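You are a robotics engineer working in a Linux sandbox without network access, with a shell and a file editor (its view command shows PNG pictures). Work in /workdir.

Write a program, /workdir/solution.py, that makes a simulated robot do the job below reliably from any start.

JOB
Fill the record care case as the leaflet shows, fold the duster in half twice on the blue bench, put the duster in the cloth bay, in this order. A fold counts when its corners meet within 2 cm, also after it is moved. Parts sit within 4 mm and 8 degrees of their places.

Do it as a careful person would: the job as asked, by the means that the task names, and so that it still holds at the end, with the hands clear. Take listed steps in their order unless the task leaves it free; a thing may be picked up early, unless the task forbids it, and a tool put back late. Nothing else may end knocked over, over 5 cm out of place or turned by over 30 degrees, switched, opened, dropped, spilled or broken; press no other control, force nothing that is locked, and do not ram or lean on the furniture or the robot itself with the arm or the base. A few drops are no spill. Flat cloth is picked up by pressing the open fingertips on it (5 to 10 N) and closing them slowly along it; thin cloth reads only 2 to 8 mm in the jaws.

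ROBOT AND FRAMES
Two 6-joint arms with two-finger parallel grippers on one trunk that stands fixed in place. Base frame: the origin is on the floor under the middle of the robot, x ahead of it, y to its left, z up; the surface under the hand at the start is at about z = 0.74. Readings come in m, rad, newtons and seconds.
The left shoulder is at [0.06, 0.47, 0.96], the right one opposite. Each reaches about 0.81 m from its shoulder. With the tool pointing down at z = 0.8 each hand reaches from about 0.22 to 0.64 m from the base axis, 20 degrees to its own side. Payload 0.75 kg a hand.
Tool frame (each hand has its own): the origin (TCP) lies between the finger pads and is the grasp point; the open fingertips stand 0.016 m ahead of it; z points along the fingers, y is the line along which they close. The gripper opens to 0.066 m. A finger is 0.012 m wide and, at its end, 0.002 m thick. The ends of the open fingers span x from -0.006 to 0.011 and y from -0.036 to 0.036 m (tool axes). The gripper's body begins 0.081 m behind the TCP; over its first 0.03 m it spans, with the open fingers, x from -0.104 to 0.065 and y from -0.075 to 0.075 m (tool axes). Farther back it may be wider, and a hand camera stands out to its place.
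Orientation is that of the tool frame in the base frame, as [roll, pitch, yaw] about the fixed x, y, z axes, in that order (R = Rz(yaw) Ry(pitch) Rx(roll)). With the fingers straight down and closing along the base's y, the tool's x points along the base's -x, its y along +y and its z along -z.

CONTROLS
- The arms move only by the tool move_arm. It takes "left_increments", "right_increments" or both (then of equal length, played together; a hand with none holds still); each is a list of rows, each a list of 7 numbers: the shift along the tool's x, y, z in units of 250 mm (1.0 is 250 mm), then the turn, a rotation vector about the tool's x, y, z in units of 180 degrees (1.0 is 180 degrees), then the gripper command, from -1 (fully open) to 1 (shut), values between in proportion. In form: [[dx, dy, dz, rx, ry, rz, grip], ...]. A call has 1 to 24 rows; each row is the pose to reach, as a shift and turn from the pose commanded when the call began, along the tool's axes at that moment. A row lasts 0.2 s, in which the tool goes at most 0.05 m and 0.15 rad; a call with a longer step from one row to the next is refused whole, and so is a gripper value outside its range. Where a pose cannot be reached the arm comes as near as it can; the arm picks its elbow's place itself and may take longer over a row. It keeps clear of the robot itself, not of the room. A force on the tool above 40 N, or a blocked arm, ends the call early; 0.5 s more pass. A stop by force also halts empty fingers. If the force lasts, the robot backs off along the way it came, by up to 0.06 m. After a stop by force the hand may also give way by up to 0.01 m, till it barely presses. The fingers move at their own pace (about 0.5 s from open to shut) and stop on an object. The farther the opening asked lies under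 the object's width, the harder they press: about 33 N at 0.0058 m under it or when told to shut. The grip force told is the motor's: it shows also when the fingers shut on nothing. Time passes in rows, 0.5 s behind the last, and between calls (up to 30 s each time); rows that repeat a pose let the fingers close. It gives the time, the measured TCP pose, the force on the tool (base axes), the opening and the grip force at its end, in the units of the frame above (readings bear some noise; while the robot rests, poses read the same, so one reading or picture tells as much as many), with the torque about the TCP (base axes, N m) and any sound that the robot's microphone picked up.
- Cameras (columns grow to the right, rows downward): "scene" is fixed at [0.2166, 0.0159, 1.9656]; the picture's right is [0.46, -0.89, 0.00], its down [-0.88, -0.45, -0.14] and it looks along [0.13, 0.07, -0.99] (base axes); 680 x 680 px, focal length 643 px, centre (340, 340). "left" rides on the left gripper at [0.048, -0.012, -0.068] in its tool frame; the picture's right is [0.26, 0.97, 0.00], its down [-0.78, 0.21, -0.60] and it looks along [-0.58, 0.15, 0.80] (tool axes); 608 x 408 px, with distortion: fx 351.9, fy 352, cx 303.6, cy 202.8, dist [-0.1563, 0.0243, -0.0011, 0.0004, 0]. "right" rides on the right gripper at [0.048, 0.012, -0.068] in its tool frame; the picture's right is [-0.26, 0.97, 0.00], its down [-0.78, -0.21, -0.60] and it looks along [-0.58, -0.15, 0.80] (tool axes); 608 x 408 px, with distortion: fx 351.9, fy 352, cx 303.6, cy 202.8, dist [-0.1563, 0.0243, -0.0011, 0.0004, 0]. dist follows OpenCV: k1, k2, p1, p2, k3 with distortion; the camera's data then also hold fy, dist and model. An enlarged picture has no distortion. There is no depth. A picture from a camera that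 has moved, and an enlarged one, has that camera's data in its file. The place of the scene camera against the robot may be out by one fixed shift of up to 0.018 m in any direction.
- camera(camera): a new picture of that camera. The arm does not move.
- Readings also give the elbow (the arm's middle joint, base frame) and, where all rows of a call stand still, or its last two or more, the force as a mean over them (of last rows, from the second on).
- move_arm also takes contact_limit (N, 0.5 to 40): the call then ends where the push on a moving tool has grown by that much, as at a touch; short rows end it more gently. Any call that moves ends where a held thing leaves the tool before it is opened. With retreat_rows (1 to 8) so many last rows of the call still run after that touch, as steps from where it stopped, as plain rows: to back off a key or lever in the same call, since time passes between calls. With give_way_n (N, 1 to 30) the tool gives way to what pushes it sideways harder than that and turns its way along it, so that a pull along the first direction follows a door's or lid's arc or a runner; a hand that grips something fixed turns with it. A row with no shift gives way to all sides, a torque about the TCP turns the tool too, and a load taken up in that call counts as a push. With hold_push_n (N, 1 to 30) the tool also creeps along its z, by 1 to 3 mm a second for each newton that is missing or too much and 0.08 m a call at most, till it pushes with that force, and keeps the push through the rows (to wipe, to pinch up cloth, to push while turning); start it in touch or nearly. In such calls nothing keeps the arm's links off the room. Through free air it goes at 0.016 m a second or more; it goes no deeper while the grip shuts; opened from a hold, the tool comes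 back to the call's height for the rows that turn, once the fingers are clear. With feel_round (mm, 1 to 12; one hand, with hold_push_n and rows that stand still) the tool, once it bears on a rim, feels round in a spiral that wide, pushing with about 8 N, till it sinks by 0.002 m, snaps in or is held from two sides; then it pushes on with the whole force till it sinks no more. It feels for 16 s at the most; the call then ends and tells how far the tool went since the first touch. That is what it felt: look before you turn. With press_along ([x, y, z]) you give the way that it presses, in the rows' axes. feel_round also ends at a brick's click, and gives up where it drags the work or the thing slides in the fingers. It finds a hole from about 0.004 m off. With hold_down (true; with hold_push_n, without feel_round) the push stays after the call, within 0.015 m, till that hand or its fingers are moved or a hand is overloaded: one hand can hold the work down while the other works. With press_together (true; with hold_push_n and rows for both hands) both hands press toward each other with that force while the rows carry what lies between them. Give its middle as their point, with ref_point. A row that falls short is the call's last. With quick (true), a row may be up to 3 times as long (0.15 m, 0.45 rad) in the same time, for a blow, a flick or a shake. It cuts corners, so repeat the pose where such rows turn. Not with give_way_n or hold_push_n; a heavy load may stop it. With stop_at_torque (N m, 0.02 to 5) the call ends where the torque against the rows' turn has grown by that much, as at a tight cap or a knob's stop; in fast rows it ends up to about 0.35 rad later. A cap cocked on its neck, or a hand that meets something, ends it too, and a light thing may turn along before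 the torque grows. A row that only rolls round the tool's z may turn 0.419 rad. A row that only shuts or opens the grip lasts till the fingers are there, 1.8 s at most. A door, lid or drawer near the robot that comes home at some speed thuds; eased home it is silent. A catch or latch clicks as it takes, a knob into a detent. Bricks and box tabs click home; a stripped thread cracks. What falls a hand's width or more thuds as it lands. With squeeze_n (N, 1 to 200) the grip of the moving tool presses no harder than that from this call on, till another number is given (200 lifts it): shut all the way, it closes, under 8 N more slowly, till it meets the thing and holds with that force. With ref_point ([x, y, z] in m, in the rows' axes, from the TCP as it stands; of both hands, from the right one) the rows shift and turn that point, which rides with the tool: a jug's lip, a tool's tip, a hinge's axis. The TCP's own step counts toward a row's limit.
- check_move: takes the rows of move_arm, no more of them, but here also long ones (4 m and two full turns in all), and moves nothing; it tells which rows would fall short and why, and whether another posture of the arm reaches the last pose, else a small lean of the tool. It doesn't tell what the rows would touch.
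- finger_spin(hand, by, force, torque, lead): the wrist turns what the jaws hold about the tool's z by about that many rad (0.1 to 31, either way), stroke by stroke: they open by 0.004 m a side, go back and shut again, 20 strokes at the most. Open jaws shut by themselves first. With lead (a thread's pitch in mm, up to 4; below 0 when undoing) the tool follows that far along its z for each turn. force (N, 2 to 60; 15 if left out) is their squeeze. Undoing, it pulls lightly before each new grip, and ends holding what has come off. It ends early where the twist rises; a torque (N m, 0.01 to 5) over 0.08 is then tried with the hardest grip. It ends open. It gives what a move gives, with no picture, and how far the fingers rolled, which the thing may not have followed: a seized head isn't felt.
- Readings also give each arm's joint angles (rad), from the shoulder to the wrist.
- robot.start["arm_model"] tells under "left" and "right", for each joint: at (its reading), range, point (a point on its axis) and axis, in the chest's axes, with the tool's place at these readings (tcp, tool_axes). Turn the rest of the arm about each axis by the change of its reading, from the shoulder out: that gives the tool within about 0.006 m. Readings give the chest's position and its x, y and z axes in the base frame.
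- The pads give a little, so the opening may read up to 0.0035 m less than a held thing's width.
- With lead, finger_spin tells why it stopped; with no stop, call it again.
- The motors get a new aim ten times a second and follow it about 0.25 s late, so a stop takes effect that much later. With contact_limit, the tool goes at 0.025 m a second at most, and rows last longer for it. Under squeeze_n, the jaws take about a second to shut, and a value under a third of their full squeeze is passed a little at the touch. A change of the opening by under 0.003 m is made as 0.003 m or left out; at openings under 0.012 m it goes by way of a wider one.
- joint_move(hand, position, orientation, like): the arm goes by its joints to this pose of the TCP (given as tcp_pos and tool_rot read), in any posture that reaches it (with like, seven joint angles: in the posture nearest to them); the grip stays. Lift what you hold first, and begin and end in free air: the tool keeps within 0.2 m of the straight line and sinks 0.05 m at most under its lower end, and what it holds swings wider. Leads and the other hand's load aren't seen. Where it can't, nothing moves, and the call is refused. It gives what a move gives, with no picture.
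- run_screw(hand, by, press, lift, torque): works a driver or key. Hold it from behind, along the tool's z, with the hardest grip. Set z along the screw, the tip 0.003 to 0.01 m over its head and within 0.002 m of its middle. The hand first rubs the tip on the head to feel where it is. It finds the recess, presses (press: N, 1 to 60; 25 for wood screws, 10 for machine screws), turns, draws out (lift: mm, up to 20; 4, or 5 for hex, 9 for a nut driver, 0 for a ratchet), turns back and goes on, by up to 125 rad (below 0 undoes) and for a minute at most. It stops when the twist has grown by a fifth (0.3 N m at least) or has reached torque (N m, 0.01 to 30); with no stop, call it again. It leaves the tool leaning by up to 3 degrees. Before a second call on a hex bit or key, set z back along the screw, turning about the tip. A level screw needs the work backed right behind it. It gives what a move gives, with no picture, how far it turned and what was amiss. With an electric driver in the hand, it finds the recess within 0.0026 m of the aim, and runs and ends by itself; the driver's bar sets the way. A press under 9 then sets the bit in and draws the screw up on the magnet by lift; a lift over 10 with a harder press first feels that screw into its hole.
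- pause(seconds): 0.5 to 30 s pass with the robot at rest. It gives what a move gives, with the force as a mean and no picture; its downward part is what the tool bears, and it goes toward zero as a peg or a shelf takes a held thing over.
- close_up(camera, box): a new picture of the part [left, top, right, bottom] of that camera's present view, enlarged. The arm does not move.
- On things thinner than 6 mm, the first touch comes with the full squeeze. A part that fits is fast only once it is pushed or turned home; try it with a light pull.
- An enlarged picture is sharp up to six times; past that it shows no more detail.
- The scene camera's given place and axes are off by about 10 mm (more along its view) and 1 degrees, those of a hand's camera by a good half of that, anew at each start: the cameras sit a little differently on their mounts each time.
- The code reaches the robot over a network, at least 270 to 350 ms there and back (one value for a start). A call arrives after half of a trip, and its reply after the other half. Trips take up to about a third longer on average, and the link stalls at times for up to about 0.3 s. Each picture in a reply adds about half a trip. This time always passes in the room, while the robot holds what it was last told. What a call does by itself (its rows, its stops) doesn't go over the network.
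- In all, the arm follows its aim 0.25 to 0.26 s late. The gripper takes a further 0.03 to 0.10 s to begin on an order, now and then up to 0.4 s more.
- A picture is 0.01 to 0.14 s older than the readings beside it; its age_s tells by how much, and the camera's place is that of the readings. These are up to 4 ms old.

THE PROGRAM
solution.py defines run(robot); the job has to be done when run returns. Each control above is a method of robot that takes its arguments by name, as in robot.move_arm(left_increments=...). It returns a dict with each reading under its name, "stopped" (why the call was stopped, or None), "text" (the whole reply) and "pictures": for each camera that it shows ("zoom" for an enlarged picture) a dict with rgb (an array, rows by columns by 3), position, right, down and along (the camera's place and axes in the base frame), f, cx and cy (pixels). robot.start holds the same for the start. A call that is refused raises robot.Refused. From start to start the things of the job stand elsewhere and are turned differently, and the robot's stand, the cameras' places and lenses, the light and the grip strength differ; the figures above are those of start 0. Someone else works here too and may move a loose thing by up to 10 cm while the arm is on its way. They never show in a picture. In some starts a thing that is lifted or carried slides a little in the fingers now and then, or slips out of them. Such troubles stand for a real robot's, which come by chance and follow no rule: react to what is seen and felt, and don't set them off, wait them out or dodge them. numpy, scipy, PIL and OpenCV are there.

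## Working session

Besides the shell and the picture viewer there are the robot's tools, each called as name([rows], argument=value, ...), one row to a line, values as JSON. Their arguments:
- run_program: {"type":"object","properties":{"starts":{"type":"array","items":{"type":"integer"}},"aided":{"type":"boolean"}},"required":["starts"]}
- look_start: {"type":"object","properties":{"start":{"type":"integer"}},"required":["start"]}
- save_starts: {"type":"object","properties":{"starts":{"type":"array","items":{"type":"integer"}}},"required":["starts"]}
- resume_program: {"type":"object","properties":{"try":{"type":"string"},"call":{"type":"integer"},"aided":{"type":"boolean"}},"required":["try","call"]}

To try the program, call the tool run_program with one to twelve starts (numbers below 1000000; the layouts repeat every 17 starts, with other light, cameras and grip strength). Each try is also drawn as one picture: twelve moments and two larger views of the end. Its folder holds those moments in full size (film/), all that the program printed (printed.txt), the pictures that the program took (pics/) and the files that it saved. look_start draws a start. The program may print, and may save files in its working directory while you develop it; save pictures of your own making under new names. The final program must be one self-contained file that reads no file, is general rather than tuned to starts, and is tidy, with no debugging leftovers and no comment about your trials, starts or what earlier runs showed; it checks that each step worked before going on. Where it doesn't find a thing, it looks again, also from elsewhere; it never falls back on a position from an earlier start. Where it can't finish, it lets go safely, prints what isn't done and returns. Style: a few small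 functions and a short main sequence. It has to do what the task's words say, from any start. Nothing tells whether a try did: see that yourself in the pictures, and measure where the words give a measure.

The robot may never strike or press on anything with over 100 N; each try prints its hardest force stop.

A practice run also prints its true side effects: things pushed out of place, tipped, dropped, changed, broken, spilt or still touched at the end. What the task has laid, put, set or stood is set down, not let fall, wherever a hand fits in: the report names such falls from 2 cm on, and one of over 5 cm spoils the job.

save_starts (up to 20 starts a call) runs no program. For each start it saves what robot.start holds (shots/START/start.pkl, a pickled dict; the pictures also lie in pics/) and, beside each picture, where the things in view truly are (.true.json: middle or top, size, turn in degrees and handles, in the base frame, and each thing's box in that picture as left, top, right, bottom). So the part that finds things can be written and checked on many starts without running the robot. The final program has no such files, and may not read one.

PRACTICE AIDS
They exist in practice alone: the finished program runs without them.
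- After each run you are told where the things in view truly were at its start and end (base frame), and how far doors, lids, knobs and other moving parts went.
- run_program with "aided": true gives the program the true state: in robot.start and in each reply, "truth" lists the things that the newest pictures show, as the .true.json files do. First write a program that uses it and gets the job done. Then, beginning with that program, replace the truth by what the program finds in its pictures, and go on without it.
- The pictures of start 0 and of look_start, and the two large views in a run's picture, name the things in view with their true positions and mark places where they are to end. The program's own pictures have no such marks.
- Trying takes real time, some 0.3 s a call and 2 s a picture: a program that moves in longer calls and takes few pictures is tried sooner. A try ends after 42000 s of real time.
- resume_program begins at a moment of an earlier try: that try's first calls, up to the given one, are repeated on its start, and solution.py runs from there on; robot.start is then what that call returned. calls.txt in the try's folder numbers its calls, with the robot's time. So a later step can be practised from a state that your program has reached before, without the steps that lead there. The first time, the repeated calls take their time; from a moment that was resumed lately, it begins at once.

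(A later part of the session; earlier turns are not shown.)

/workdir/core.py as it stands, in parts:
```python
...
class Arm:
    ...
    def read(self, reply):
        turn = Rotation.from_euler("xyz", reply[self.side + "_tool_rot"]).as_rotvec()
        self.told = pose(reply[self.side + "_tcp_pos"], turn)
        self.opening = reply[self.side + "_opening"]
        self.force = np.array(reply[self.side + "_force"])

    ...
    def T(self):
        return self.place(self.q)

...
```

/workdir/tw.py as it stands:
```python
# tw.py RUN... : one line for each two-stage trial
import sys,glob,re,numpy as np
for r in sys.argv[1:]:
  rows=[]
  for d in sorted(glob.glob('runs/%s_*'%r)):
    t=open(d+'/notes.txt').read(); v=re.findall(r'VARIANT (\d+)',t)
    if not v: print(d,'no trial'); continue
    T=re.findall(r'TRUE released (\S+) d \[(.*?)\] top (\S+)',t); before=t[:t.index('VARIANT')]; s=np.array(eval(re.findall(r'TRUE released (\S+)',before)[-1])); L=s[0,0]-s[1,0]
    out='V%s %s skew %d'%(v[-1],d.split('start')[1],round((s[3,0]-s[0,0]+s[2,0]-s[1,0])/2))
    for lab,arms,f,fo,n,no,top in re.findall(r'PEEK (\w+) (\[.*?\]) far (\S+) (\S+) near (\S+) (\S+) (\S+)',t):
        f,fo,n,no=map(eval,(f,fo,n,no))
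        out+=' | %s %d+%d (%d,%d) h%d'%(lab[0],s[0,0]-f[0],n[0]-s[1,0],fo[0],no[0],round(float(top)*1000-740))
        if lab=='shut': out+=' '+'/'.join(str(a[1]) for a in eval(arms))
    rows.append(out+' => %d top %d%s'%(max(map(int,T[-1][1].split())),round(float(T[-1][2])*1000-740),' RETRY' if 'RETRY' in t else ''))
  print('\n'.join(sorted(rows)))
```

run_program(starts=[1891,1893,1894,1895,1905,1906,1908,1910,1911,1871,1874,1877], aided=true)

```text
start 1891: the program ran to its end; ended at 402 s after 178 calls; force stops 0; side effects: none; picture: runs/165_start1891/film.png
truly, at the start (base frame, m): wash bottle middle [0.652, -0.155, 0.788], turned -71.0 degrees; stylus fluid bottle middle [0.706, -0.163, 0.771], turned -68.0 degrees; stylus brush middle [0.587, -0.321, 0.761], turned -76.0 degrees; record weight middle [0.635, -0.062, 0.762], turned -55.0 degrees; single adapter middle [0.554, -0.172, 0.754], turned -95.0 degrees; bubble level middle [0.549, -0.273, 0.753], turned -105.0 degrees; record brush middle [0.542, -0.004, 0.755], turned -98.0 degrees; spare stylus pod middle [0.63, -0.255, 0.756], turned -56.0 degrees; duster middle [0.47, 0.271, 0.742], its own corners [[0.301, 0.39, 0.741], [0.341, 0.115, 0.741], [0.637, 0.146, 0.741], [0.594, 0.438, 0.741]], 98% lying open; blue bench top [0.625, 0.1, 0.74], turned -90.0 degrees; cloth bay top [0.4, -0.071, 0.746], turned -90.0 degrees
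truly, at the end (base frame, m): wash bottle middle [0.652, -0.155, 0.788], turned -71.0 degrees; stylus fluid bottle middle [0.706, -0.163, 0.771], turned -68.0 degrees; stylus brush middle [0.587, -0.321, 0.761], turned -76.0 degrees; record weight middle [0.635, -0.062, 0.762], turned -55.0 degrees; single adapter middle [0.554, -0.172, 0.754], turned -95.0 degrees; bubble level middle [0.549, -0.273, 0.753], turned -105.0 degrees; record brush middle [0.542, -0.004, 0.755], turned -98.0 degrees; spare stylus pod middle [0.63, -0.255, 0.756], turned -56.0 degrees; duster middle [0.344, 0.151, 0.742], its own corners [[0.273, 0.219, 0.741], [0.269, 0.216, 0.743], [0.268, 0.218, 0.742], [0.27, 0.216, 0.741]], 26% lying open; blue bench top [0.625, 0.1, 0.74], turned -90.0 degrees; cloth bay top [0.4, -0.071, 0.746], turned -90.0 degrees

start 1893: the program ran to its end; ended at 380 s after 171 calls; force stops 0; side effects: none; picture: runs/165_start1893/film.png
truly, at the start (base frame, m): wash bottle middle [0.654, -0.119, 0.788], turned -104.0 degrees; stylus fluid bottle middle [0.691, -0.204, 0.771], turned -108.0 degrees; stylus brush middle [0.551, -0.305, 0.761], turned -102.0 degrees; record weight middle [0.633, -0.049, 0.762], turned -87.0 degrees; single adapter middle [0.566, -0.147, 0.754], turned -69.0 degrees; bubble level middle [0.608, -0.239, 0.753], turned -111.0 degrees; record brush middle [0.545, -0.042, 0.755], turned -100.0 degrees; spare stylus pod middle [0.548, -0.225, 0.756], turned -54.0 degrees; duster middle [0.47, 0.271, 0.742], its own corners [[0.301, 0.39, 0.741], [0.341, 0.115, 0.741], [0.637, 0.146, 0.741], [0.594, 0.438, 0.741]], 98% lying open; blue bench top [0.625, 0.1, 0.74], turned -90.0 degrees; cloth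 bay top [0.4, -0.071, 0.746], turned -90.0 degrees
truly, at the end (base frame, m): wash bottle middle [0.654, -0.119, 0.788], turned -104.0 degrees; stylus fluid bottle middle [0.691, -0.204, 0.771], turned -108.0 degrees; stylus brush middle [0.551, -0.305, 0.761], turned -102.0 degrees; record weight middle [0.633, -0.049, 0.762], turned -87.0 degrees; single adapter middle [0.566, -0.147, 0.754], turned -69.0 degrees; bubble level middle [0.608, -0.239, 0.753], turned -111.0 degrees; record brush middle [0.545, -0.042, 0.755], turned -100.0 degrees; spare stylus pod middle [0.548, -0.225, 0.756], turned -54.0 degrees; duster middle [0.34, 0.151, 0.742], its own corners [[0.269, 0.222, 0.741], [0.266, 0.217, 0.743], [0.266, 0.219, 0.742], [0.267, 0.219, 0.741]], 26% lying open; blue bench top [0.625, 0.1, 0.74], turned -90.0 degrees; cloth bay top [0.4, -0.071, 0.746], turned -90.0 degrees

start 1894: the program ran to its end; ended at 402 s after 175 calls; force stops 0; side effects: none; picture: runs/165_start1894/film.png
truly, at the start (base frame, m): wash bottle middle [0.683, -0.301, 0.788], turned -70.0 degrees; stylus fluid bottle middle [0.623, -0.301, 0.771], turned -59.0 degrees; stylus brush middle [0.65, -0.492, 0.761], turned -99.0 degrees; record weight middle [0.635, -0.212, 0.762], turned -78.0 degrees; single adapter middle [0.541, -0.311, 0.754], turned -95.0 degrees; bubble level middle [0.613, -0.451, 0.753], turned -89.0 degrees; record brush middle [0.543, -0.22, 0.755], turned -88.0 degrees; spare stylus pod middle [0.684, -0.413, 0.756], turned -61.0 degrees; duster middle [0.47, 0.071, 0.742], its own corners [[0.301, 0.19, 0.741], [0.341, -0.085, 0.741], [0.637, -0.054, 0.741], [0.594, 0.238, 0.741]], 98% lying open; blue bench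 top [0.625, -0.1, 0.74], turned -90.0 degrees; cloth bay top [0.4, -0.271, 0.746], turned -90.0 degrees; record care case middle [0.4, -0.355, 0.755], turned -90.0 degrees
truly, at the end (base frame, m): wash bottle middle [0.683, -0.301, 0.788], turned -70.0 degrees; stylus fluid bottle middle [0.623, -0.301, 0.771], turned -59.0 degrees; stylus brush middle [0.65, -0.492, 0.761], turned -99.0 degrees; record weight middle [0.635, -0.212, 0.762], turned -78.0 degrees; single adapter middle [0.541, -0.311, 0.754], turned -95.0 degrees; bubble level middle [0.613, -0.451, 0.753], turned -89.0 degrees; record brush middle [0.543, -0.22, 0.755], turned -88.0 degrees; spare stylus pod middle [0.684, -0.413, 0.756], turned -61.0 degrees; duster middle [0.348, 0.14, 0.742], its own corners [[0.281, 0.214, 0.741], [0.278, 0.212, 0.744], [0.279, 0.214, 0.742], [0.28, 0.213, 0.741]], 25% lying open; blue bench top [0.625, -0.1, 0.74], turned -90.0 degrees; cloth bay top [0.4, -0.271, 0.746], turned -90.0 degrees; record care case middle [0.4, -0.355, 0.755], turned -90.0 degrees

start 1895: the program ran to its end; ended at 386 s after 176 calls; force stops 0; side effects: none; picture: runs/165_start1895/film.png
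truly, at the start (base frame, m): wash bottle middle [0.616, -0.142, 0.788], turned -70.0 degrees; stylus fluid bottle middle [0.6, -0.244, 0.771], turned -57.0 degrees; stylus brush middle [0.507, -0.371, 0.761], turned -93.0 degrees; record weight middle [0.55, -0.088, 0.762], turned -85.0 degrees; single adapter middle [0.551, -0.167, 0.754], turned -82.0 degrees; bubble level middle [0.548, -0.248, 0.753], turned -85.0 degrees; record brush middle [0.567, 0.009, 0.755], turned -91.0 degrees; spare stylus pod middle [0.62, -0.322, 0.756], turned -108.0 degrees; duster middle [0.47, 0.271, 0.742], its own corners [[0.301, 0.39, 0.741], [0.341, 0.115, 0.741], [0.637, 0.146, 0.741], [0.594, 0.438, 0.741]], 98% lying open; blue bench top [0.625, 0.1, 0.74], turned -90.0 degrees; cloth bay top [0.4, -0.071, 0.746], turned -90.0 degrees; record care case middle [0.4, -0.155, 0.755], turned -90.0 degrees
truly, at the end (base frame, m): wash bottle middle [0.616, -0.142, 0.788], turned -70.0 degrees; stylus fluid bottle middle [0.6, -0.244, 0.771], turned -57.0 degrees; stylus brush middle [0.507, -0.371, 0.761], turned -93.0 degrees; record weight middle [0.611, -0.075, 0.762], turned -85.0 degrees; single adapter middle [0.551, -0.167, 0.754], turned -82.0 degrees; bubble level middle [0.548, -0.248, 0.753], turned -85.0 degrees; record brush middle [0.567, 0.009, 0.755], turned -91.0 degrees; spare stylus pod middle [0.62, -0.322, 0.756], turned -108.0 degrees; duster middle [0.341, 0.155, 0.742], its own corners [[0.272, 0.227, 0.741], [0.269, 0.223, 0.743], [0.269, 0.225, 0.742], [0.27, 0.226, 0.741]], 26% lying open; blue bench top [0.625, 0.1, 0.74], turned -90.0 degrees; cloth bay top [0.4, -0.071, 0.746], turned -90.0 degrees

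start 1905: the program ran to its end; ended at 392 s after 180 calls; force stops 0; side effects: none; picture: runs/165_start1905/film.png
truly, at the start (base frame, m): wash bottle middle [0.651, -0.145, 0.788], turned -109.0 degrees; stylus fluid bottle middle [0.596, -0.24, 0.771], turned -86.0 degrees; stylus brush middle [0.539, -0.373, 0.761], turned -102.0 degrees; record weight middle [0.619, -0.073, 0.762], turned -94.0 degrees; single adapter middle [0.542, -0.129, 0.754], turned -108.0 degrees; bubble level middle [0.643, -0.209, 0.753], turned -93.0 degrees; record brush middle [0.581, 0.018, 0.755], turned -45.0 degrees; spare stylus pod middle [0.547, -0.258, 0.756], turned -78.0 degrees; duster middle [0.47, 0.271, 0.742], its own corners [[0.301, 0.39, 0.741], [0.341, 0.115, 0.741], [0.637, 0.146, 0.741], [0.594, 0.438, 0.741]], 98% lying open; blue bench top [0.625, 0.1, 0.74], turned -90.0 degrees; cloth bay top [0.4, -0.071, 0.746], turned -90.0 degrees; record care case middle [0.4, -0.155, 0.755], turned -90.0 degrees
truly, at the end (base frame, m): wash bottle middle [0.651, -0.145, 0.788], turned -109.0 degrees; stylus fluid bottle middle [0.596, -0.24, 0.771], turned -86.0 degrees; stylus brush middle [0.539, -0.373, 0.761], turned -102.0 degrees; record weight middle [0.619, -0.073, 0.762], turned -94.0 degrees; single adapter middle [0.542, -0.129, 0.754], turned -108.0 degrees; bubble level middle [0.643, -0.209, 0.753], turned -93.0 degrees; record brush middle [0.581, 0.018, 0.755], turned -45.0 degrees; spare stylus pod middle [0.547, -0.258, 0.756], turned -78.0 degrees; duster middle [0.369, 0.143, 0.752], its own corners [[0.378, 0.21, 0.741], [0.278, 0.218, 0.741], [0.352, 0.126, 0.741], [0.436, 0.133, 0.741]], 23% lying open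; blue bench top [0.625, 0.1, 0.74], turned -90.0 degrees; cloth bay top [0.4, -0.071, 0.746], turned -90.0 degrees

start 1906: the program ran to its end; ended at 392 s after 177 calls; force stops 0; side effects: none; picture: runs/165_start1906/film.png
truly, at the start (base frame, m): wash bottle middle [0.595, -0.103, 0.788], turned -98.0 degrees; stylus fluid bottle middle [0.651, -0.128, 0.771], turned -69.0 degrees; stylus brush middle [0.581, -0.349, 0.761], turned -61.0 degrees; record weight middle [0.64, -0.028, 0.762], turned -97.0 degrees; single adapter middle [0.561, -0.18, 0.754], turned -74.0 degrees; bubble level middle [0.638, -0.187, 0.753], turned -108.0 degrees; record brush middle [0.568, 0.007, 0.755], turned -88.0 degrees; spare stylus pod middle [0.586, -0.261, 0.756], turned -70.0 degrees; duster middle [0.47, 0.271, 0.742], its own corners [[0.301, 0.39, 0.741], [0.341, 0.115, 0.741], [0.637, 0.146, 0.741], [0.594, 0.438, 0.741]], 98% lying open; blue bench top [0.625, 0.1, 0.74], turned -90.0 degrees; cloth bay top [0.4, -0.071, 0.746], turned -90.0 degrees; record care case middle [0.4, -0.155, 0.755], turned -90.0 degrees
truly, at the end (base frame, m): wash bottle middle [0.595, -0.103, 0.788], turned -98.0 degrees; stylus fluid bottle middle [0.651, -0.128, 0.771], turned -69.0 degrees; stylus brush middle [0.581, -0.349, 0.761], turned -61.0 degrees; record weight middle [0.64, -0.028, 0.762], turned -97.0 degrees; single adapter middle [0.561, -0.18, 0.754], turned -74.0 degrees; bubble level middle [0.638, -0.187, 0.753], turned -108.0 degrees; record brush middle [0.568, 0.007, 0.755], turned -88.0 degrees; spare stylus pod middle [0.586, -0.261, 0.756], turned -70.0 degrees; duster middle [0.341, 0.154, 0.742], its own corners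 [[0.272, 0.226, 0.741], [0.27, 0.223, 0.744], [0.27, 0.226, 0.742], [0.271, 0.224, 0.741]], 26% lying open; blue bench top [0.625, 0.1, 0.74], turned -90.0 degrees; cloth bay top [0.4, -0.071, 0.746], turned -90.0 degrees

start 1908: the program ran to its end; ended at 389 s after 177 calls; force stops 0; side effects: none; picture: runs/165_start1908/film.png
truly, at the start (base frame, m): wash bottle middle [0.652, -0.155, 0.788], turned -71.0 degrees; stylus fluid bottle middle [0.707, -0.162, 0.771], turned -68.0 degrees; stylus brush middle [0.587, -0.321, 0.761], turned -76.0 degrees; record weight middle [0.635, -0.061, 0.762], turned -55.0 degrees; single adapter middle [0.554, -0.172, 0.754], turned -95.0 degrees; bubble level middle [0.549, -0.273, 0.753], turned -105.0 degrees; record brush middle [0.542, -0.004, 0.755], turned -98.0 degrees; spare stylus pod middle [0.631, -0.255, 0.756], turned -56.0 degrees; duster middle [0.47, 0.271, 0.742], its own corners [[0.301, 0.39, 0.741], [0.341, 0.115, 0.741], [0.637, 0.146, 0.741], [0.594, 0.439, 0.741]], 98% lying open; blue bench top [0.625, 0.1, 0.74], turned -90.0 degrees; cloth bay top [0.4, -0.071, 0.746], turned -90.0 degrees; record care case middle [0.4, -0.155, 0.755], turned -90.0 degrees
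truly, at the end (base frame, m): wash bottle middle [0.652, -0.155, 0.788], turned -71.0 degrees; stylus fluid bottle middle [0.707, -0.162, 0.771], turned -68.0 degrees; stylus brush middle [0.587, -0.321, 0.761], turned -76.0 degrees; record weight middle [0.635, -0.061, 0.762], turned -55.0 degrees; single adapter middle [0.554, -0.172, 0.754], turned -95.0 degrees; bubble level middle [0.549, -0.273, 0.753], turned -105.0 degrees; record brush middle [0.542, -0.004, 0.755], turned -98.0 degrees; spare stylus pod middle [0.631, -0.255, 0.756], turned -56.0 degrees; duster middle [0.345, 0.159, 0.742], its own corners [[0.275, 0.228, 0.741], [0.286, 0.233, 0.743], [0.271, 0.229, 0.741], [0.271, 0.225, 0.741]], 27% lying open; blue bench top [0.625, 0.1, 0.74], turned -90.0 degrees; cloth bay top [0.4, -0.071, 0.746], turned -90.0 degrees

start 1910: the program ran to its end; ended at 425 s after 194 calls; force stops 0; side effects: none; picture: runs/165_start1910/film.png
truly, at the start (base frame, m): wash bottle middle [0.654, -0.119, 0.788], turned -104.0 degrees; stylus fluid bottle middle [0.691, -0.203, 0.771], turned -108.0 degrees; stylus brush middle [0.551, -0.305, 0.761], turned -102.0 degrees; record weight middle [0.633, -0.048, 0.762], turned -87.0 degrees; single adapter middle [0.566, -0.146, 0.754], turned -69.0 degrees; bubble level middle [0.608, -0.239, 0.753], turned -111.0 degrees; record brush middle [0.546, -0.042, 0.755], turned -100.0 degrees; spare stylus pod middle [0.548, -0.225, 0.756], turned -54.0 degrees; duster middle [0.47, 0.271, 0.742], its own corners [[0.301, 0.39, 0.741], [0.341, 0.115, 0.741], [0.637, 0.146, 0.741], [0.594, 0.439, 0.741]], 98% lying open; blue bench top [0.625, 0.1, 0.74], turned -90.0 degrees; cloth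 bay top [0.4, -0.071, 0.746], turned -90.0 degrees; record care case middle [0.4, -0.155, 0.755], turned -90.0 degrees
truly, at the end (base frame, m): wash bottle middle [0.654, -0.119, 0.788], turned -104.0 degrees; stylus fluid bottle middle [0.691, -0.203, 0.771], turned -108.0 degrees; stylus brush middle [0.551, -0.305, 0.761], turned -102.0 degrees; record weight middle [0.633, -0.048, 0.762], turned -87.0 degrees; single adapter middle [0.566, -0.146, 0.754], turned -69.0 degrees; bubble level middle [0.608, -0.239, 0.753], turned -111.0 degrees; record brush middle [0.546, -0.042, 0.755], turned -100.0 degrees; spare stylus pod middle [0.548, -0.225, 0.756], turned -54.0 degrees; duster middle [0.341, 0.151, 0.742], its own corners [[0.269, 0.219, 0.741], [0.268, 0.218, 0.744], [0.267, 0.218, 0.742], [0.268, 0.218, 0.741]], 26% lying open; blue bench top [0.625, 0.1, 0.74], turned -90.0 degrees; cloth bay top [0.4, -0.071, 0.746], turned -90.0 degrees

start 1911: the program ran to its end; ended at 386 s after 178 calls; force stops 0; side effects: none; picture: runs/165_start1911/film.png
truly, at the start (base frame, m): wash bottle middle [0.683, -0.301, 0.788], turned -70.0 degrees; stylus fluid bottle middle [0.623, -0.301, 0.771], turned -59.0 degrees; stylus brush middle [0.65, -0.492, 0.761], turned -99.0 degrees; record weight middle [0.635, -0.212, 0.762], turned -78.0 degrees; single adapter middle [0.541, -0.311, 0.754], turned -95.0 degrees; bubble level middle [0.613, -0.451, 0.753], turned -89.0 degrees; record brush middle [0.543, -0.22, 0.755], turned -88.0 degrees; spare stylus pod middle [0.684, -0.413, 0.756], turned -61.0 degrees; duster middle [0.47, 0.071, 0.742], its own corners [[0.301, 0.19, 0.741], [0.341, -0.085, 0.741], [0.637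, -0.054, 0.741], [0.594, 0.238, 0.741]], 98% lying open; blue bench top [0.625, -0.1, 0.74], turned -90.0 degrees; cloth bay top [0.4, -0.271, 0.746], turned -90.0 degrees; record care case middle [0.4, -0.355, 0.755], turned -90.0 degrees
truly, at the end (base frame, m): wash bottle middle [0.683, -0.301, 0.788], turned -70.0 degrees; stylus fluid bottle middle [0.623, -0.301, 0.771], turned -59.0 degrees; stylus brush middle [0.65, -0.492, 0.761], turned -99.0 degrees; record weight middle [0.635, -0.212, 0.762], turned -78.0 degrees; single adapter middle [0.541, -0.311, 0.754], turned -95.0 degrees; bubble level middle [0.613, -0.451, 0.753], turned -89.0 degrees; record brush middle [0.543, -0.22, 0.755], turned -88.0 degrees; spare stylus pod middle [0.684, -0.413, 0.756], turned -61.0 degrees; duster middle [0.343, 0.145, 0.742], its own corners [[0.274, 0.214, 0.741], [0.269, 0.213, 0.743], [0.27, 0.215, 0.742], [0.27, 0.211, 0.741]], 26% lying open; blue bench top [0.625, -0.1, 0.74], turned -90.0 degrees; cloth bay top [0.4, -0.271, 0.746], turned -90.0 degrees; record care case middle [0.4, -0.355, 0.755], turned -90.0 degrees

start 1871: the program ran to its end; ended at 401 s after 183 calls; force stops 0; side effects: none; picture: runs/165_start1871/film.png
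truly, at the start (base frame, m): wash bottle middle [0.651, -0.145, 0.788], turned -109.0 degrees; stylus fluid bottle middle [0.596, -0.24, 0.771], turned -86.0 degrees; stylus brush middle [0.539, -0.373, 0.761], turned -102.0 degrees; record weight middle [0.619, -0.073, 0.762], turned -94.0 degrees; single adapter middle [0.542, -0.129, 0.754], turned -108.0 degrees; bubble level middle [0.643, -0.209, 0.753], turned -93.0 degrees; record brush middle [0.581, 0.018, 0.755], turned -45.0 degrees; spare stylus pod middle [0.547, -0.258, 0.756], turned -78.0 degrees; duster middle [0.47, 0.271, 0.742], its own corners [[0.301, 0.39, 0.741], [0.341, 0.115, 0.741], [0.637, 0.146, 0.741], [0.594, 0.438, 0.741]], 98% lying open; blue bench top [0.625, 0.1, 0.74], turned -90.0 degrees; cloth bay top [0.4, -0.071, 0.746], turned -90.0 degrees; record care case middle [0.4, -0.155, 0.755], turned -90.0 degrees
truly, at the end (base frame, m): wash bottle middle [0.651, -0.145, 0.788], turned -109.0 degrees; stylus fluid bottle middle [0.596, -0.24, 0.771], turned -86.0 degrees; stylus brush middle [0.539, -0.373, 0.761], turned -102.0 degrees; record weight middle [0.619, -0.073, 0.762], turned -94.0 degrees; single adapter middle [0.542, -0.129, 0.754], turned -108.0 degrees; bubble level middle [0.643, -0.209, 0.753], turned -93.0 degrees; record brush middle [0.581, 0.018, 0.755], turned -45.0 degrees; spare stylus pod middle [0.547, -0.258, 0.756], turned -78.0 degrees; duster middle [0.344, 0.151, 0.742], its own corners [[0.272, 0.215, 0.741], [0.269, 0.217, 0.743], [0.269, 0.219, 0.742], [0.268, 0.214, 0.741]], 26% lying open; blue bench top [0.625, 0.1, 0.74], turned -90.0 degrees; cloth bay top [0.4, -0.071, 0.746], turned -90.0 degrees

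start 1874: the program ran to its end; ended at 405 s after 180 calls; force stops 0; side effects: none; picture: runs/165_start1874/film.png
truly, at the start (base frame, m): wash bottle middle [0.652, -0.155, 0.788], turned -71.0 degrees; stylus fluid bottle middle [0.706, -0.163, 0.771], turned -68.0 degrees; stylus brush middle [0.587, -0.321, 0.761], turned -76.0 degrees; record weight middle [0.635, -0.062, 0.762], turned -55.0 degrees; single adapter middle [0.554, -0.172, 0.754], turned -95.0 degrees; bubble level middle [0.549, -0.273, 0.753], turned -105.0 degrees; record brush middle [0.542, -0.004, 0.755], turned -98.0 degrees; spare stylus pod middle [0.63, -0.255, 0.756], turned -56.0 degrees; duster middle [0.47, 0.271, 0.742], its own corners [[0.301, 0.39, 0.741], [0.341, 0.115, 0.741], [0.637, 0.146, 0.741], [0.594, 0.438, 0.741]], 98% lying open; blue bench top [0.625, 0.1, 0.74], turned -90.0 degrees; cloth bay top [0.4, -0.071, 0.746], turned -90.0 degrees; record care case middle [0.4, -0.155, 0.755], turned -90.0 degrees
truly, at the end (base frame, m): wash bottle middle [0.652, -0.155, 0.788], turned -71.0 degrees; stylus fluid bottle middle [0.706, -0.163, 0.771], turned -68.0 degrees; stylus brush middle [0.587, -0.321, 0.761], turned -76.0 degrees; record weight middle [0.635, -0.062, 0.762], turned -55.0 degrees; single adapter middle [0.554, -0.172, 0.754], turned -95.0 degrees; bubble level middle [0.549, -0.273, 0.753], turned -105.0 degrees; record brush middle [0.542, -0.004, 0.755], turned -98.0 degrees; spare stylus pod middle [0.63, -0.255, 0.756], turned -56.0 degrees; duster middle [0.35, 0.151, 0.742], its own corners [[0.275, 0.215, 0.741], [0.271, 0.213, 0.743], [0.271, 0.215, 0.742], [0.271, 0.212, 0.741]], 26% lying open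; blue bench top [0.625, 0.1, 0.74], turned -90.0 degrees; cloth bay top [0.4, -0.071, 0.746], turned -90.0 degrees

start 1877: the program ran to its end; ended at 397 s after 177 calls; force stops 0; side effects: none; picture: runs/165_start1877/film.png
truly, at the start (base frame, m): wash bottle middle [0.683, -0.301, 0.788], turned -70.0 degrees; stylus fluid bottle middle [0.623, -0.301, 0.771], turned -59.0 degrees; stylus brush middle [0.65, -0.492, 0.761], turned -99.0 degrees; record weight middle [0.635, -0.212, 0.762], turned -78.0 degrees; single adapter middle [0.541, -0.311, 0.754], turned -95.0 degrees; bubble level middle [0.613, -0.451, 0.753], turned -89.0 degrees; record brush middle [0.543, -0.22, 0.755], turned -88.0 degrees; spare stylus pod middle [0.684, -0.413, 0.756], turned -61.0 degrees; duster middle [0.47, 0.071, 0.742], its own corners [[0.301, 0.19, 0.741], [0.341, -0.085, 0.741], [0.637, -0.054, 0.741], [0.594, 0.238, 0.741]], 98% lying open; blue bench top [0.625, -0.1, 0.74], turned -90.0 degrees; cloth bay top [0.4, -0.271, 0.746], turned -90.0 degrees; record care case middle [0.4, -0.355, 0.755], turned -90.0 degrees
truly, at the end (base frame, m): wash bottle middle [0.683, -0.301, 0.788], turned -70.0 degrees; stylus fluid bottle middle [0.623, -0.301, 0.771], turned -59.0 degrees; stylus brush middle [0.65, -0.492, 0.761], turned -99.0 degrees; record weight middle [0.635, -0.212, 0.762], turned -78.0 degrees; single adapter middle [0.541, -0.311, 0.754], turned -95.0 degrees; bubble level middle [0.613, -0.451, 0.753], turned -89.0 degrees; record brush middle [0.543, -0.22, 0.755], turned -88.0 degrees; spare stylus pod middle [0.684, -0.413, 0.756], turned -61.0 degrees; duster middle [0.347, 0.142, 0.742], its own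 corners [[0.275, 0.209, 0.741], [0.272, 0.207, 0.744], [0.272, 0.21, 0.743], [0.274, 0.209, 0.742]], 26% lying open; blue bench top [0.625, -0.1, 0.74], turned -90.0 degrees; cloth bay top [0.4, -0.271, 0.746], turned -90.0 degrees; record care case middle [0.4, -0.355, 0.755], turned -90.0 degrees
```

```bash
cd /workdir && python3 tw.py 165 && python3 t72.py 165
```

```text
V0 1871 skew 0 | h 7+12 (-1,-2) h18 | w 7+12 (0,-2) h19 | s 15+22 (1,-1) h26 4.7/3.1 => 5 top 14
V0 1874 skew -1 | h 7+9 (-1,-2) h19 | w 8+9 (-2,-2) h20 | s 16+18 (1,-1) h25 2.2/3.0 => 5 top 13
V0 1893 skew -4 | h 8+11 (-3,-4) h17 | w 7+10 (-3,-4) h18 | s 15+20 (-1,-4) h26 3.2/3.2 => 6 top 11
V0 1894 skew -3 | h 7+11 (-2,-4) h16 | w 7+10 (-2,-3) h18 | s 18+20 (0,-3) h23 2.6/3.3 => 5 top 12
V0 1908 skew 1 | h 9+10 (1,0) h18 | w 8+11 (1,0) h20 | s 19+35 (2,-12) h28 2.0/3.1 => 17 top 13
V0 1911 skew -2 | h 9+12 (-2,-3) h17 | w 8+10 (-2,-3) h18 | s 17+18 (-1,-3) h24 2.3/2.9 => 5 top 15
V1 1877 skew -1 | h 7+11 (-1,-2) h16 | w 9+11 (-1,-2) h17 | s 17+18 (0,-1) h22 2.3/3.5 => 5 top 11
V1 1891 skew 0 | h 10+10 (-1,-2) h17 | w 10+8 (0,-1) h19 | s 19+18 (0,-3) h24 2.4/3.2 => 5 top 12
V1 1895 skew 0 | h 11+14 (2,-4) h18 | w 9+13 (2,-4) h19 | s 15+21 (1,-2) h25 3.8/2.9 => 5 top 11
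V1 1905 skew 1 | h 8+11 (2,1) h17 | w 6+9 (2,1) h16 | s 16+36 (10,-13) h22 3.8/1.8 => 179 top 34
V1 1906 skew -1 | h 9+9 (-1,-2) h18 | w 9+8 (-2,-2) h19 | s 16+18 (0,-3) h23 2.2/2.9 => 5 top 11
V1 1910 skew -1 | h 7+10 (-1,-2) h19 | w 6+10 (-1,-2) h20 | s 11+22 (0,-3) h26 2.6/3.5 => 3 top 12
1871 finger centre - true middle: R -3.0 L 3.3 R inset 10.9 skew deg -4.8
1874 finger centre - true middle: R -3.5 L 2.5 R inset 11.3 skew deg -2.2
1877 finger centre - true middle: R -2.8 L 1.8 R inset 10.5 skew deg -0.6
1891 finger centre - true middle: R -3.2 L -0.2 R inset 12.2 skew deg -2.1
1893 finger centre - true middle: R -4.2 L 2.4 R inset 12.4 skew deg -2.3
1894 finger centre - true middle: R -7.1 L 0.6 R inset 13.0 skew deg -1.2
1895 finger centre - true middle: R -3.8 L 1.9 R inset 11.1 skew deg -1.8
1905 finger centre - true middle: R -4.0 L 0.8 R inset 10.1 skew deg -3.4
1906 finger centre - true middle: R -5.4 L 1.4 R inset 9.8 skew deg -1.6
1908 finger centre - true middle: R -4.3 L 0.2 R inset 11.5 skew deg -2.3
1910 finger centre - true middle: R -3.0 L 2.5 R inset 11.7 skew deg -1.3
1911 finger centre - true middle: R -4.6 L 1.1 R inset 11.4 skew deg -0.8
```

```bash
cd /workdir && cat wr.py && cat pk.py && grep -E "PEEK|pressed|pinched|TRUE|see l" runs/165_start1905/notes.txt | cut -c1-220; grep -E "PEEK" runs/164_start1871/notes.txt runs/165_start1908/notes.txt runs/165_start1906/notes.txt| cut -c1-80
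```

```text
# wr.py RUN : held wave as both hands see it
from tools import *
import re,sys
ims=[];lab=[]
for d in sorted(glob.glob('runs/%s_*'%sys.argv[1])):
    t=open(d+'/notes.txt').read(); m=re.findall(r'\[(\d+) \d+\] PEEK %s'%(sys.argv[2:] or ['held'])[0],t)
    if not m: continue
    for k,(a,b,c,e) in enumerate([(70,300,200,440),(20,250,220,460)]):
        im=view(d,int(m[0])-1+k).rgb[a:b,c:e][::-1,::-1]; ims.append(np.clip(im*1.25,0,255).astype(np.uint8)); lab.append(d[-4:]+' V'+re.findall(r'VARIANT (\d)',t)[0] if k==0 else '')
mont(ims,6,'v/a.png',labels=lab,scale=1)
# pk.py cols height run:n,n ... : montage of the pictures of calls n (harness numbering)
import sys
from tools import *
ims=[];lab=[];H=int(sys.argv[2])
for a in sys.argv[3:]:
    r,ns=a.split(':'); d=rd(r)[-1]; D=load(d); allv=[v['n'] for v in D['views']]
    calls=[l['n'] for l in D['log'] if l['call'] in ('camera','close_up')]
    fs=sorted([f for f in glob.glob(d+'/pics/*.png') if not os.path.basename(f).startswith('000')],key=lambda f:int(os.path.basename(f).split('_')[0]))
    for n in ns.split(','):
        sel=[c for c in calls if int(n.split('-')[0])<=c<=int(n.split('-')[-1])] if '-' in n else [max(c for c in calls if c<=int(n))]
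        for c in sel:
            im=cv2.imread(fs[calls.index(c)-len(calls)])[...,::-1]; ims.append(cv2.resize(im,(H*im.shape[1]//im.shape[0],H),interpolation=cv2.INTER_AREA)); lab.append('%s:%d'%(r[:3],c))
mont(ims,int(sys.argv[1]),'v/a.png',labels=lab,scale=1)
[57 130] see l [[-59,270],[237,301],[198,590],[-98,545]] spans [[297,300],[278,292]] off [[-1,0],[0,0],[0,0],[-4,3]]
[61 142] pressed [('l', '[1,0,2]', 'roll', np.float64(0.002), 'lean', 0.0, 12.0)]
[67 156] TRUE released [[-106,534,1],[-122,236,1],[174,224,1],[187,521,1]] d [298 418 293 296 420 297] top 0.743
[74 173] see l [[-123,235],[171,225],[187,520],[-105,535]] spans [[295,293],[300,296]] off [[-1,-1],[1,1],[3,-1],[0,1]]
[80 194] pressed [('r', '[3,1,3]', 'roll', np.float64(0.0), 'lean', 0.56, 17.0), ('l', '[1,0,2]', 'roll', np.float64(-0.006), 'lean', -0.0, 25.0)]
[95 214] pinched [('r', 1.8), ('l', 1.8)]
[113 258] TRUE released [[185,370,2],[-114,369,2],[-113,371,1],[186,368,1]] d [299 298   2   2 300 299] top 0.748
[120 275] see l [[-113,222],[185,222],[185,369],[-114,372]] spans [[298,299],[150,147]] off [[0,1],[0,-3],[1,-1],[1,-1]]
[126 296] pressed [('r', '[1,0,3]', 'roll', np.float64(0.001), 'lean', 0.61, 24.0), ('l', '[0,1,1]', 'roll', np.float64(-0.001), 'lean', -0.25, 31.0)]
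[135 304] PEEK held [('r', 39.9, 29), ('l', 35.0, 34)] far [177,368] [2,-1] near [-103,371] [1,1] 0.757
[140 309] PEEK wave [('r', 39.9, -7), ('l', 34.7, 0)] far [179,365] [2,-2] near [-105,370] [1,2] 0.756
[144 320] pressed [('r', '[2,1,3]', 'roll', np.float64(0.0), 'lean', 0.62, 26.0), ('l', '[0,1,1]', 'roll', np.float64(-0.003), 'lean', -0.25, 30.0)]
[159 348] pinched [('r', 3.8), ('l', 1.8)]
[164 348] PEEK shut [('r', 3.8, -2), ('l', 1.8, -2)] far [169,367] [10,-8] near [-78,378] [-13,-2] 0.762
[180 391] TRUE released [[-22,365,1],[-122,373,1],[-48,281,1],[36,288,1]] d [100  88  96 118 179  84] top 0.774
runs/164_start1871/notes.txt:[134 311] PEEK held [('r', 40.6, 27), ('l', 34.3, 3
runs/164_start1871/notes.txt:[139 315] PEEK wave [('r', 41.3, -3), ('l', 37.1, -
runs/164_start1871/notes.txt:[164 355] PEEK shut [('r', 3.5, -2), ('l', 2.0, -1)
runs/165_start1908/notes.txt:[132 303] PEEK held [('r', 39.2, 27), ('l', 35.1, 3
runs/165_start1908/notes.txt:[137 308] PEEK wave [('r', 41.6, -1), ('l', 37.1, 0
runs/165_start1908/notes.txt:[161 345] PEEK shut [('r', 2.0, 0), ('l', 3.1, -2)]
runs/165_start1906/notes.txt:[130 302] PEEK held [('r', 40.3, 25), ('l', 35.2, 2
runs/165_start1906/notes.txt:[135 306] PEEK wave [('r', 41.0, -2), ('l', 36.2, -
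runs/165_start1906/notes.txt:[161 344] PEEK shut [('r', 2.2, -1), ('l', 2.9, -2)
```

```bash
cd /workdir && python3 pk.py 5 260 165_start1905:134,135,138,139,158-164 164_start1871:133,134,138,139,160,161 165_start1906:129,130,134,135,157,158
```

```text
(no output)
```

View /workdir/v/a.png

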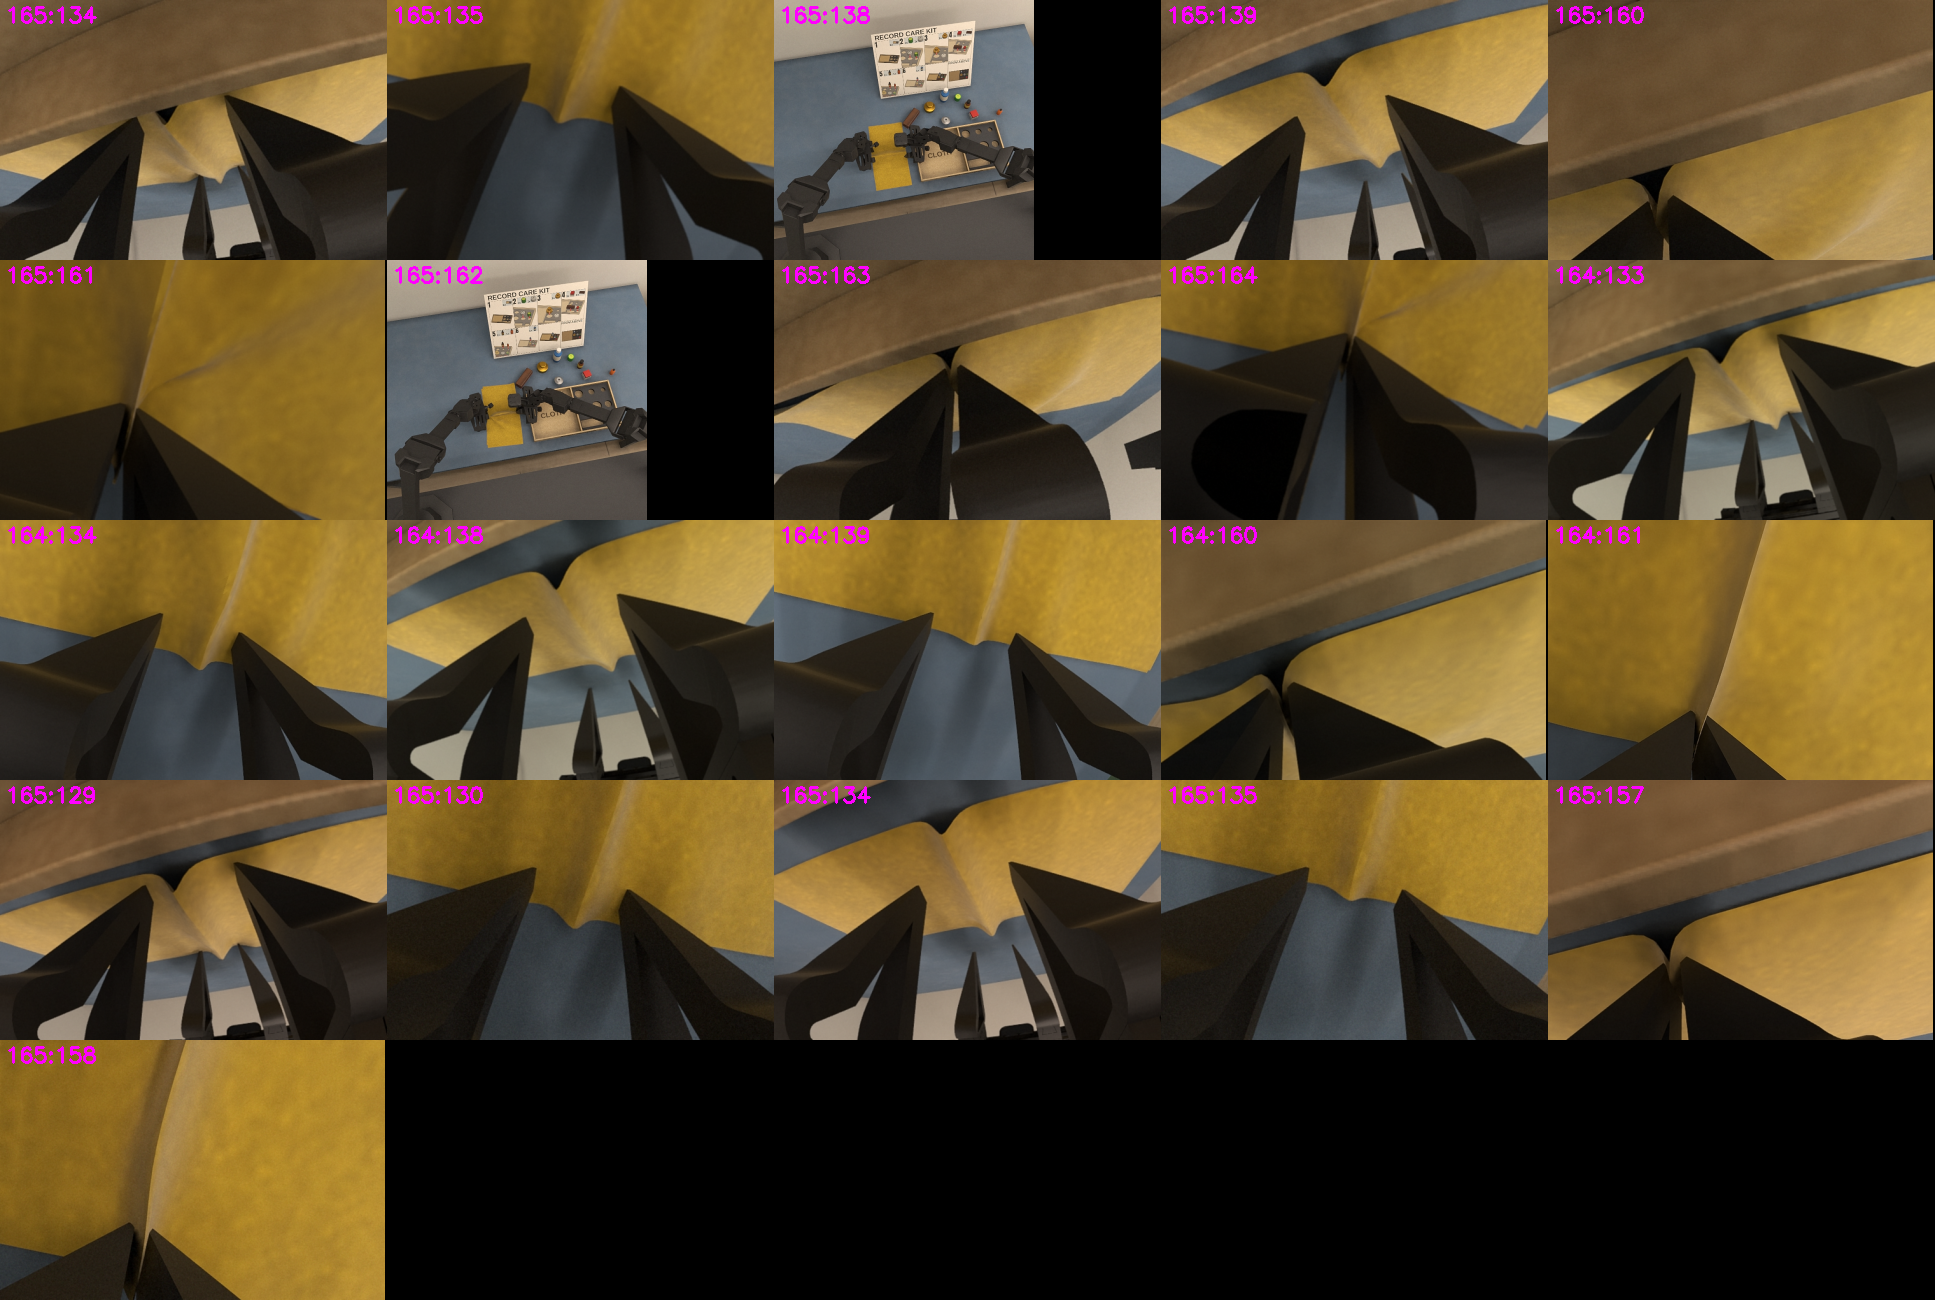

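```bash
cd /workdir && python3 - <<'E'
import glob,re,numpy as np
a=[];b=[]
for d in sorted(glob.glob('runs/16[0-5]_*')):
    t=open(d+'/notes.txt').read(); p=re.findall(r"pinched \[\('r', ([\d.]+)\), \('l', ([\d.]+)\)",t); T=re.findall(r'TRUE released \S+ d \[(.*?)\]',t)
    if len(p)>=2: a.append(float(p[0][1])); b.append((float(p[1][1]),float(p[0][1]),max(map(int,T[-1].split()))))
print(np.unique(a,return_counts=True)); print(sorted(b))
E
```

```text
(array([1.5, 1.6, 1.7, 1.8, 1.9, 2. , 2.1, 2.3]), array([ 1,  4, 10, 24, 23,  7,  1,  1]))
[(1.6, 1.8, 222), (1.6, 1.9, 144), (1.7, 1.7, 105), (1.8, 1.8, 153), (1.8, 1.8, 179), (1.8, 1.8, 216), (1.9, 1.8, 17), (2.0, 2.0, 89), (2.1, 1.8, 33), (2.2, 1.9, 14), (2.6, 1.9, 5), (2.6, 1.9, 6), (2.6, 1.9, 7), (2.7, 1.6, 8), (2.7, 1.7, 9), (2.7, 1.9, 9), (2.8, 1.8, 12), (2.9, 1.6, 8), (2.9, 1.7, 5), (2.9, 1.7, 5), (2.9, 1.8, 7), (2.9, 1.8, 9), (2.9, 1.8, 15), (2.9, 1.9, 5), (2.9, 1.9, 6), (3.0, 1.6, 6), (3.0, 1.8, 5), (3.0, 1.8, 5), (3.0, 1.9, 3), (3.0, 1.9, 8), (3.0, 2.0, 19), (3.1, 1.5, 6), (3.1, 1.7, 7), (3.1, 1.7, 15), (3.1, 1.8, 8), (3.1, 1.8, 17), (3.1, 1.9, 7), (3.1, 2.0, 5), (3.2, 1.8, 6), (3.2, 1.8, 6), (3.2, 1.8, 7), (3.2, 1.8, 11), (3.2, 1.9, 3), (3.2, 1.9, 5), (3.2, 1.9, 7), (3.2, 1.9, 11), (3.2, 1.9, 13), (3.2, 1.9, 14), (3.2, 1.9, 15), (3.2, 2.0, 5), (3.2, 2.0, 9), (3.3, 1.8, 5), (3.3, 1.8, 8), (3.3, 1.9, 5), (3.4, 1.7, 7), (3.4, 1.7, 9), (3.4, 1.8, 5), (3.4, 1.9, 7), (3.4, 2.3, 18), (3.5, 1.8, 7), (3.5, 1.8, 21), (3.5, 1.9, 3), (3.5, 2.0, 5), (3.5, 2.1, 5), (3.6, 1.6, 16), (3.6, 1.7, 5), (3.8, 1.9, 8), (4.2, 1.8, 5), (4.3, 2.0, 10), (4.6, 1.7, 5), (9.6, 1.9, 97)]
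```

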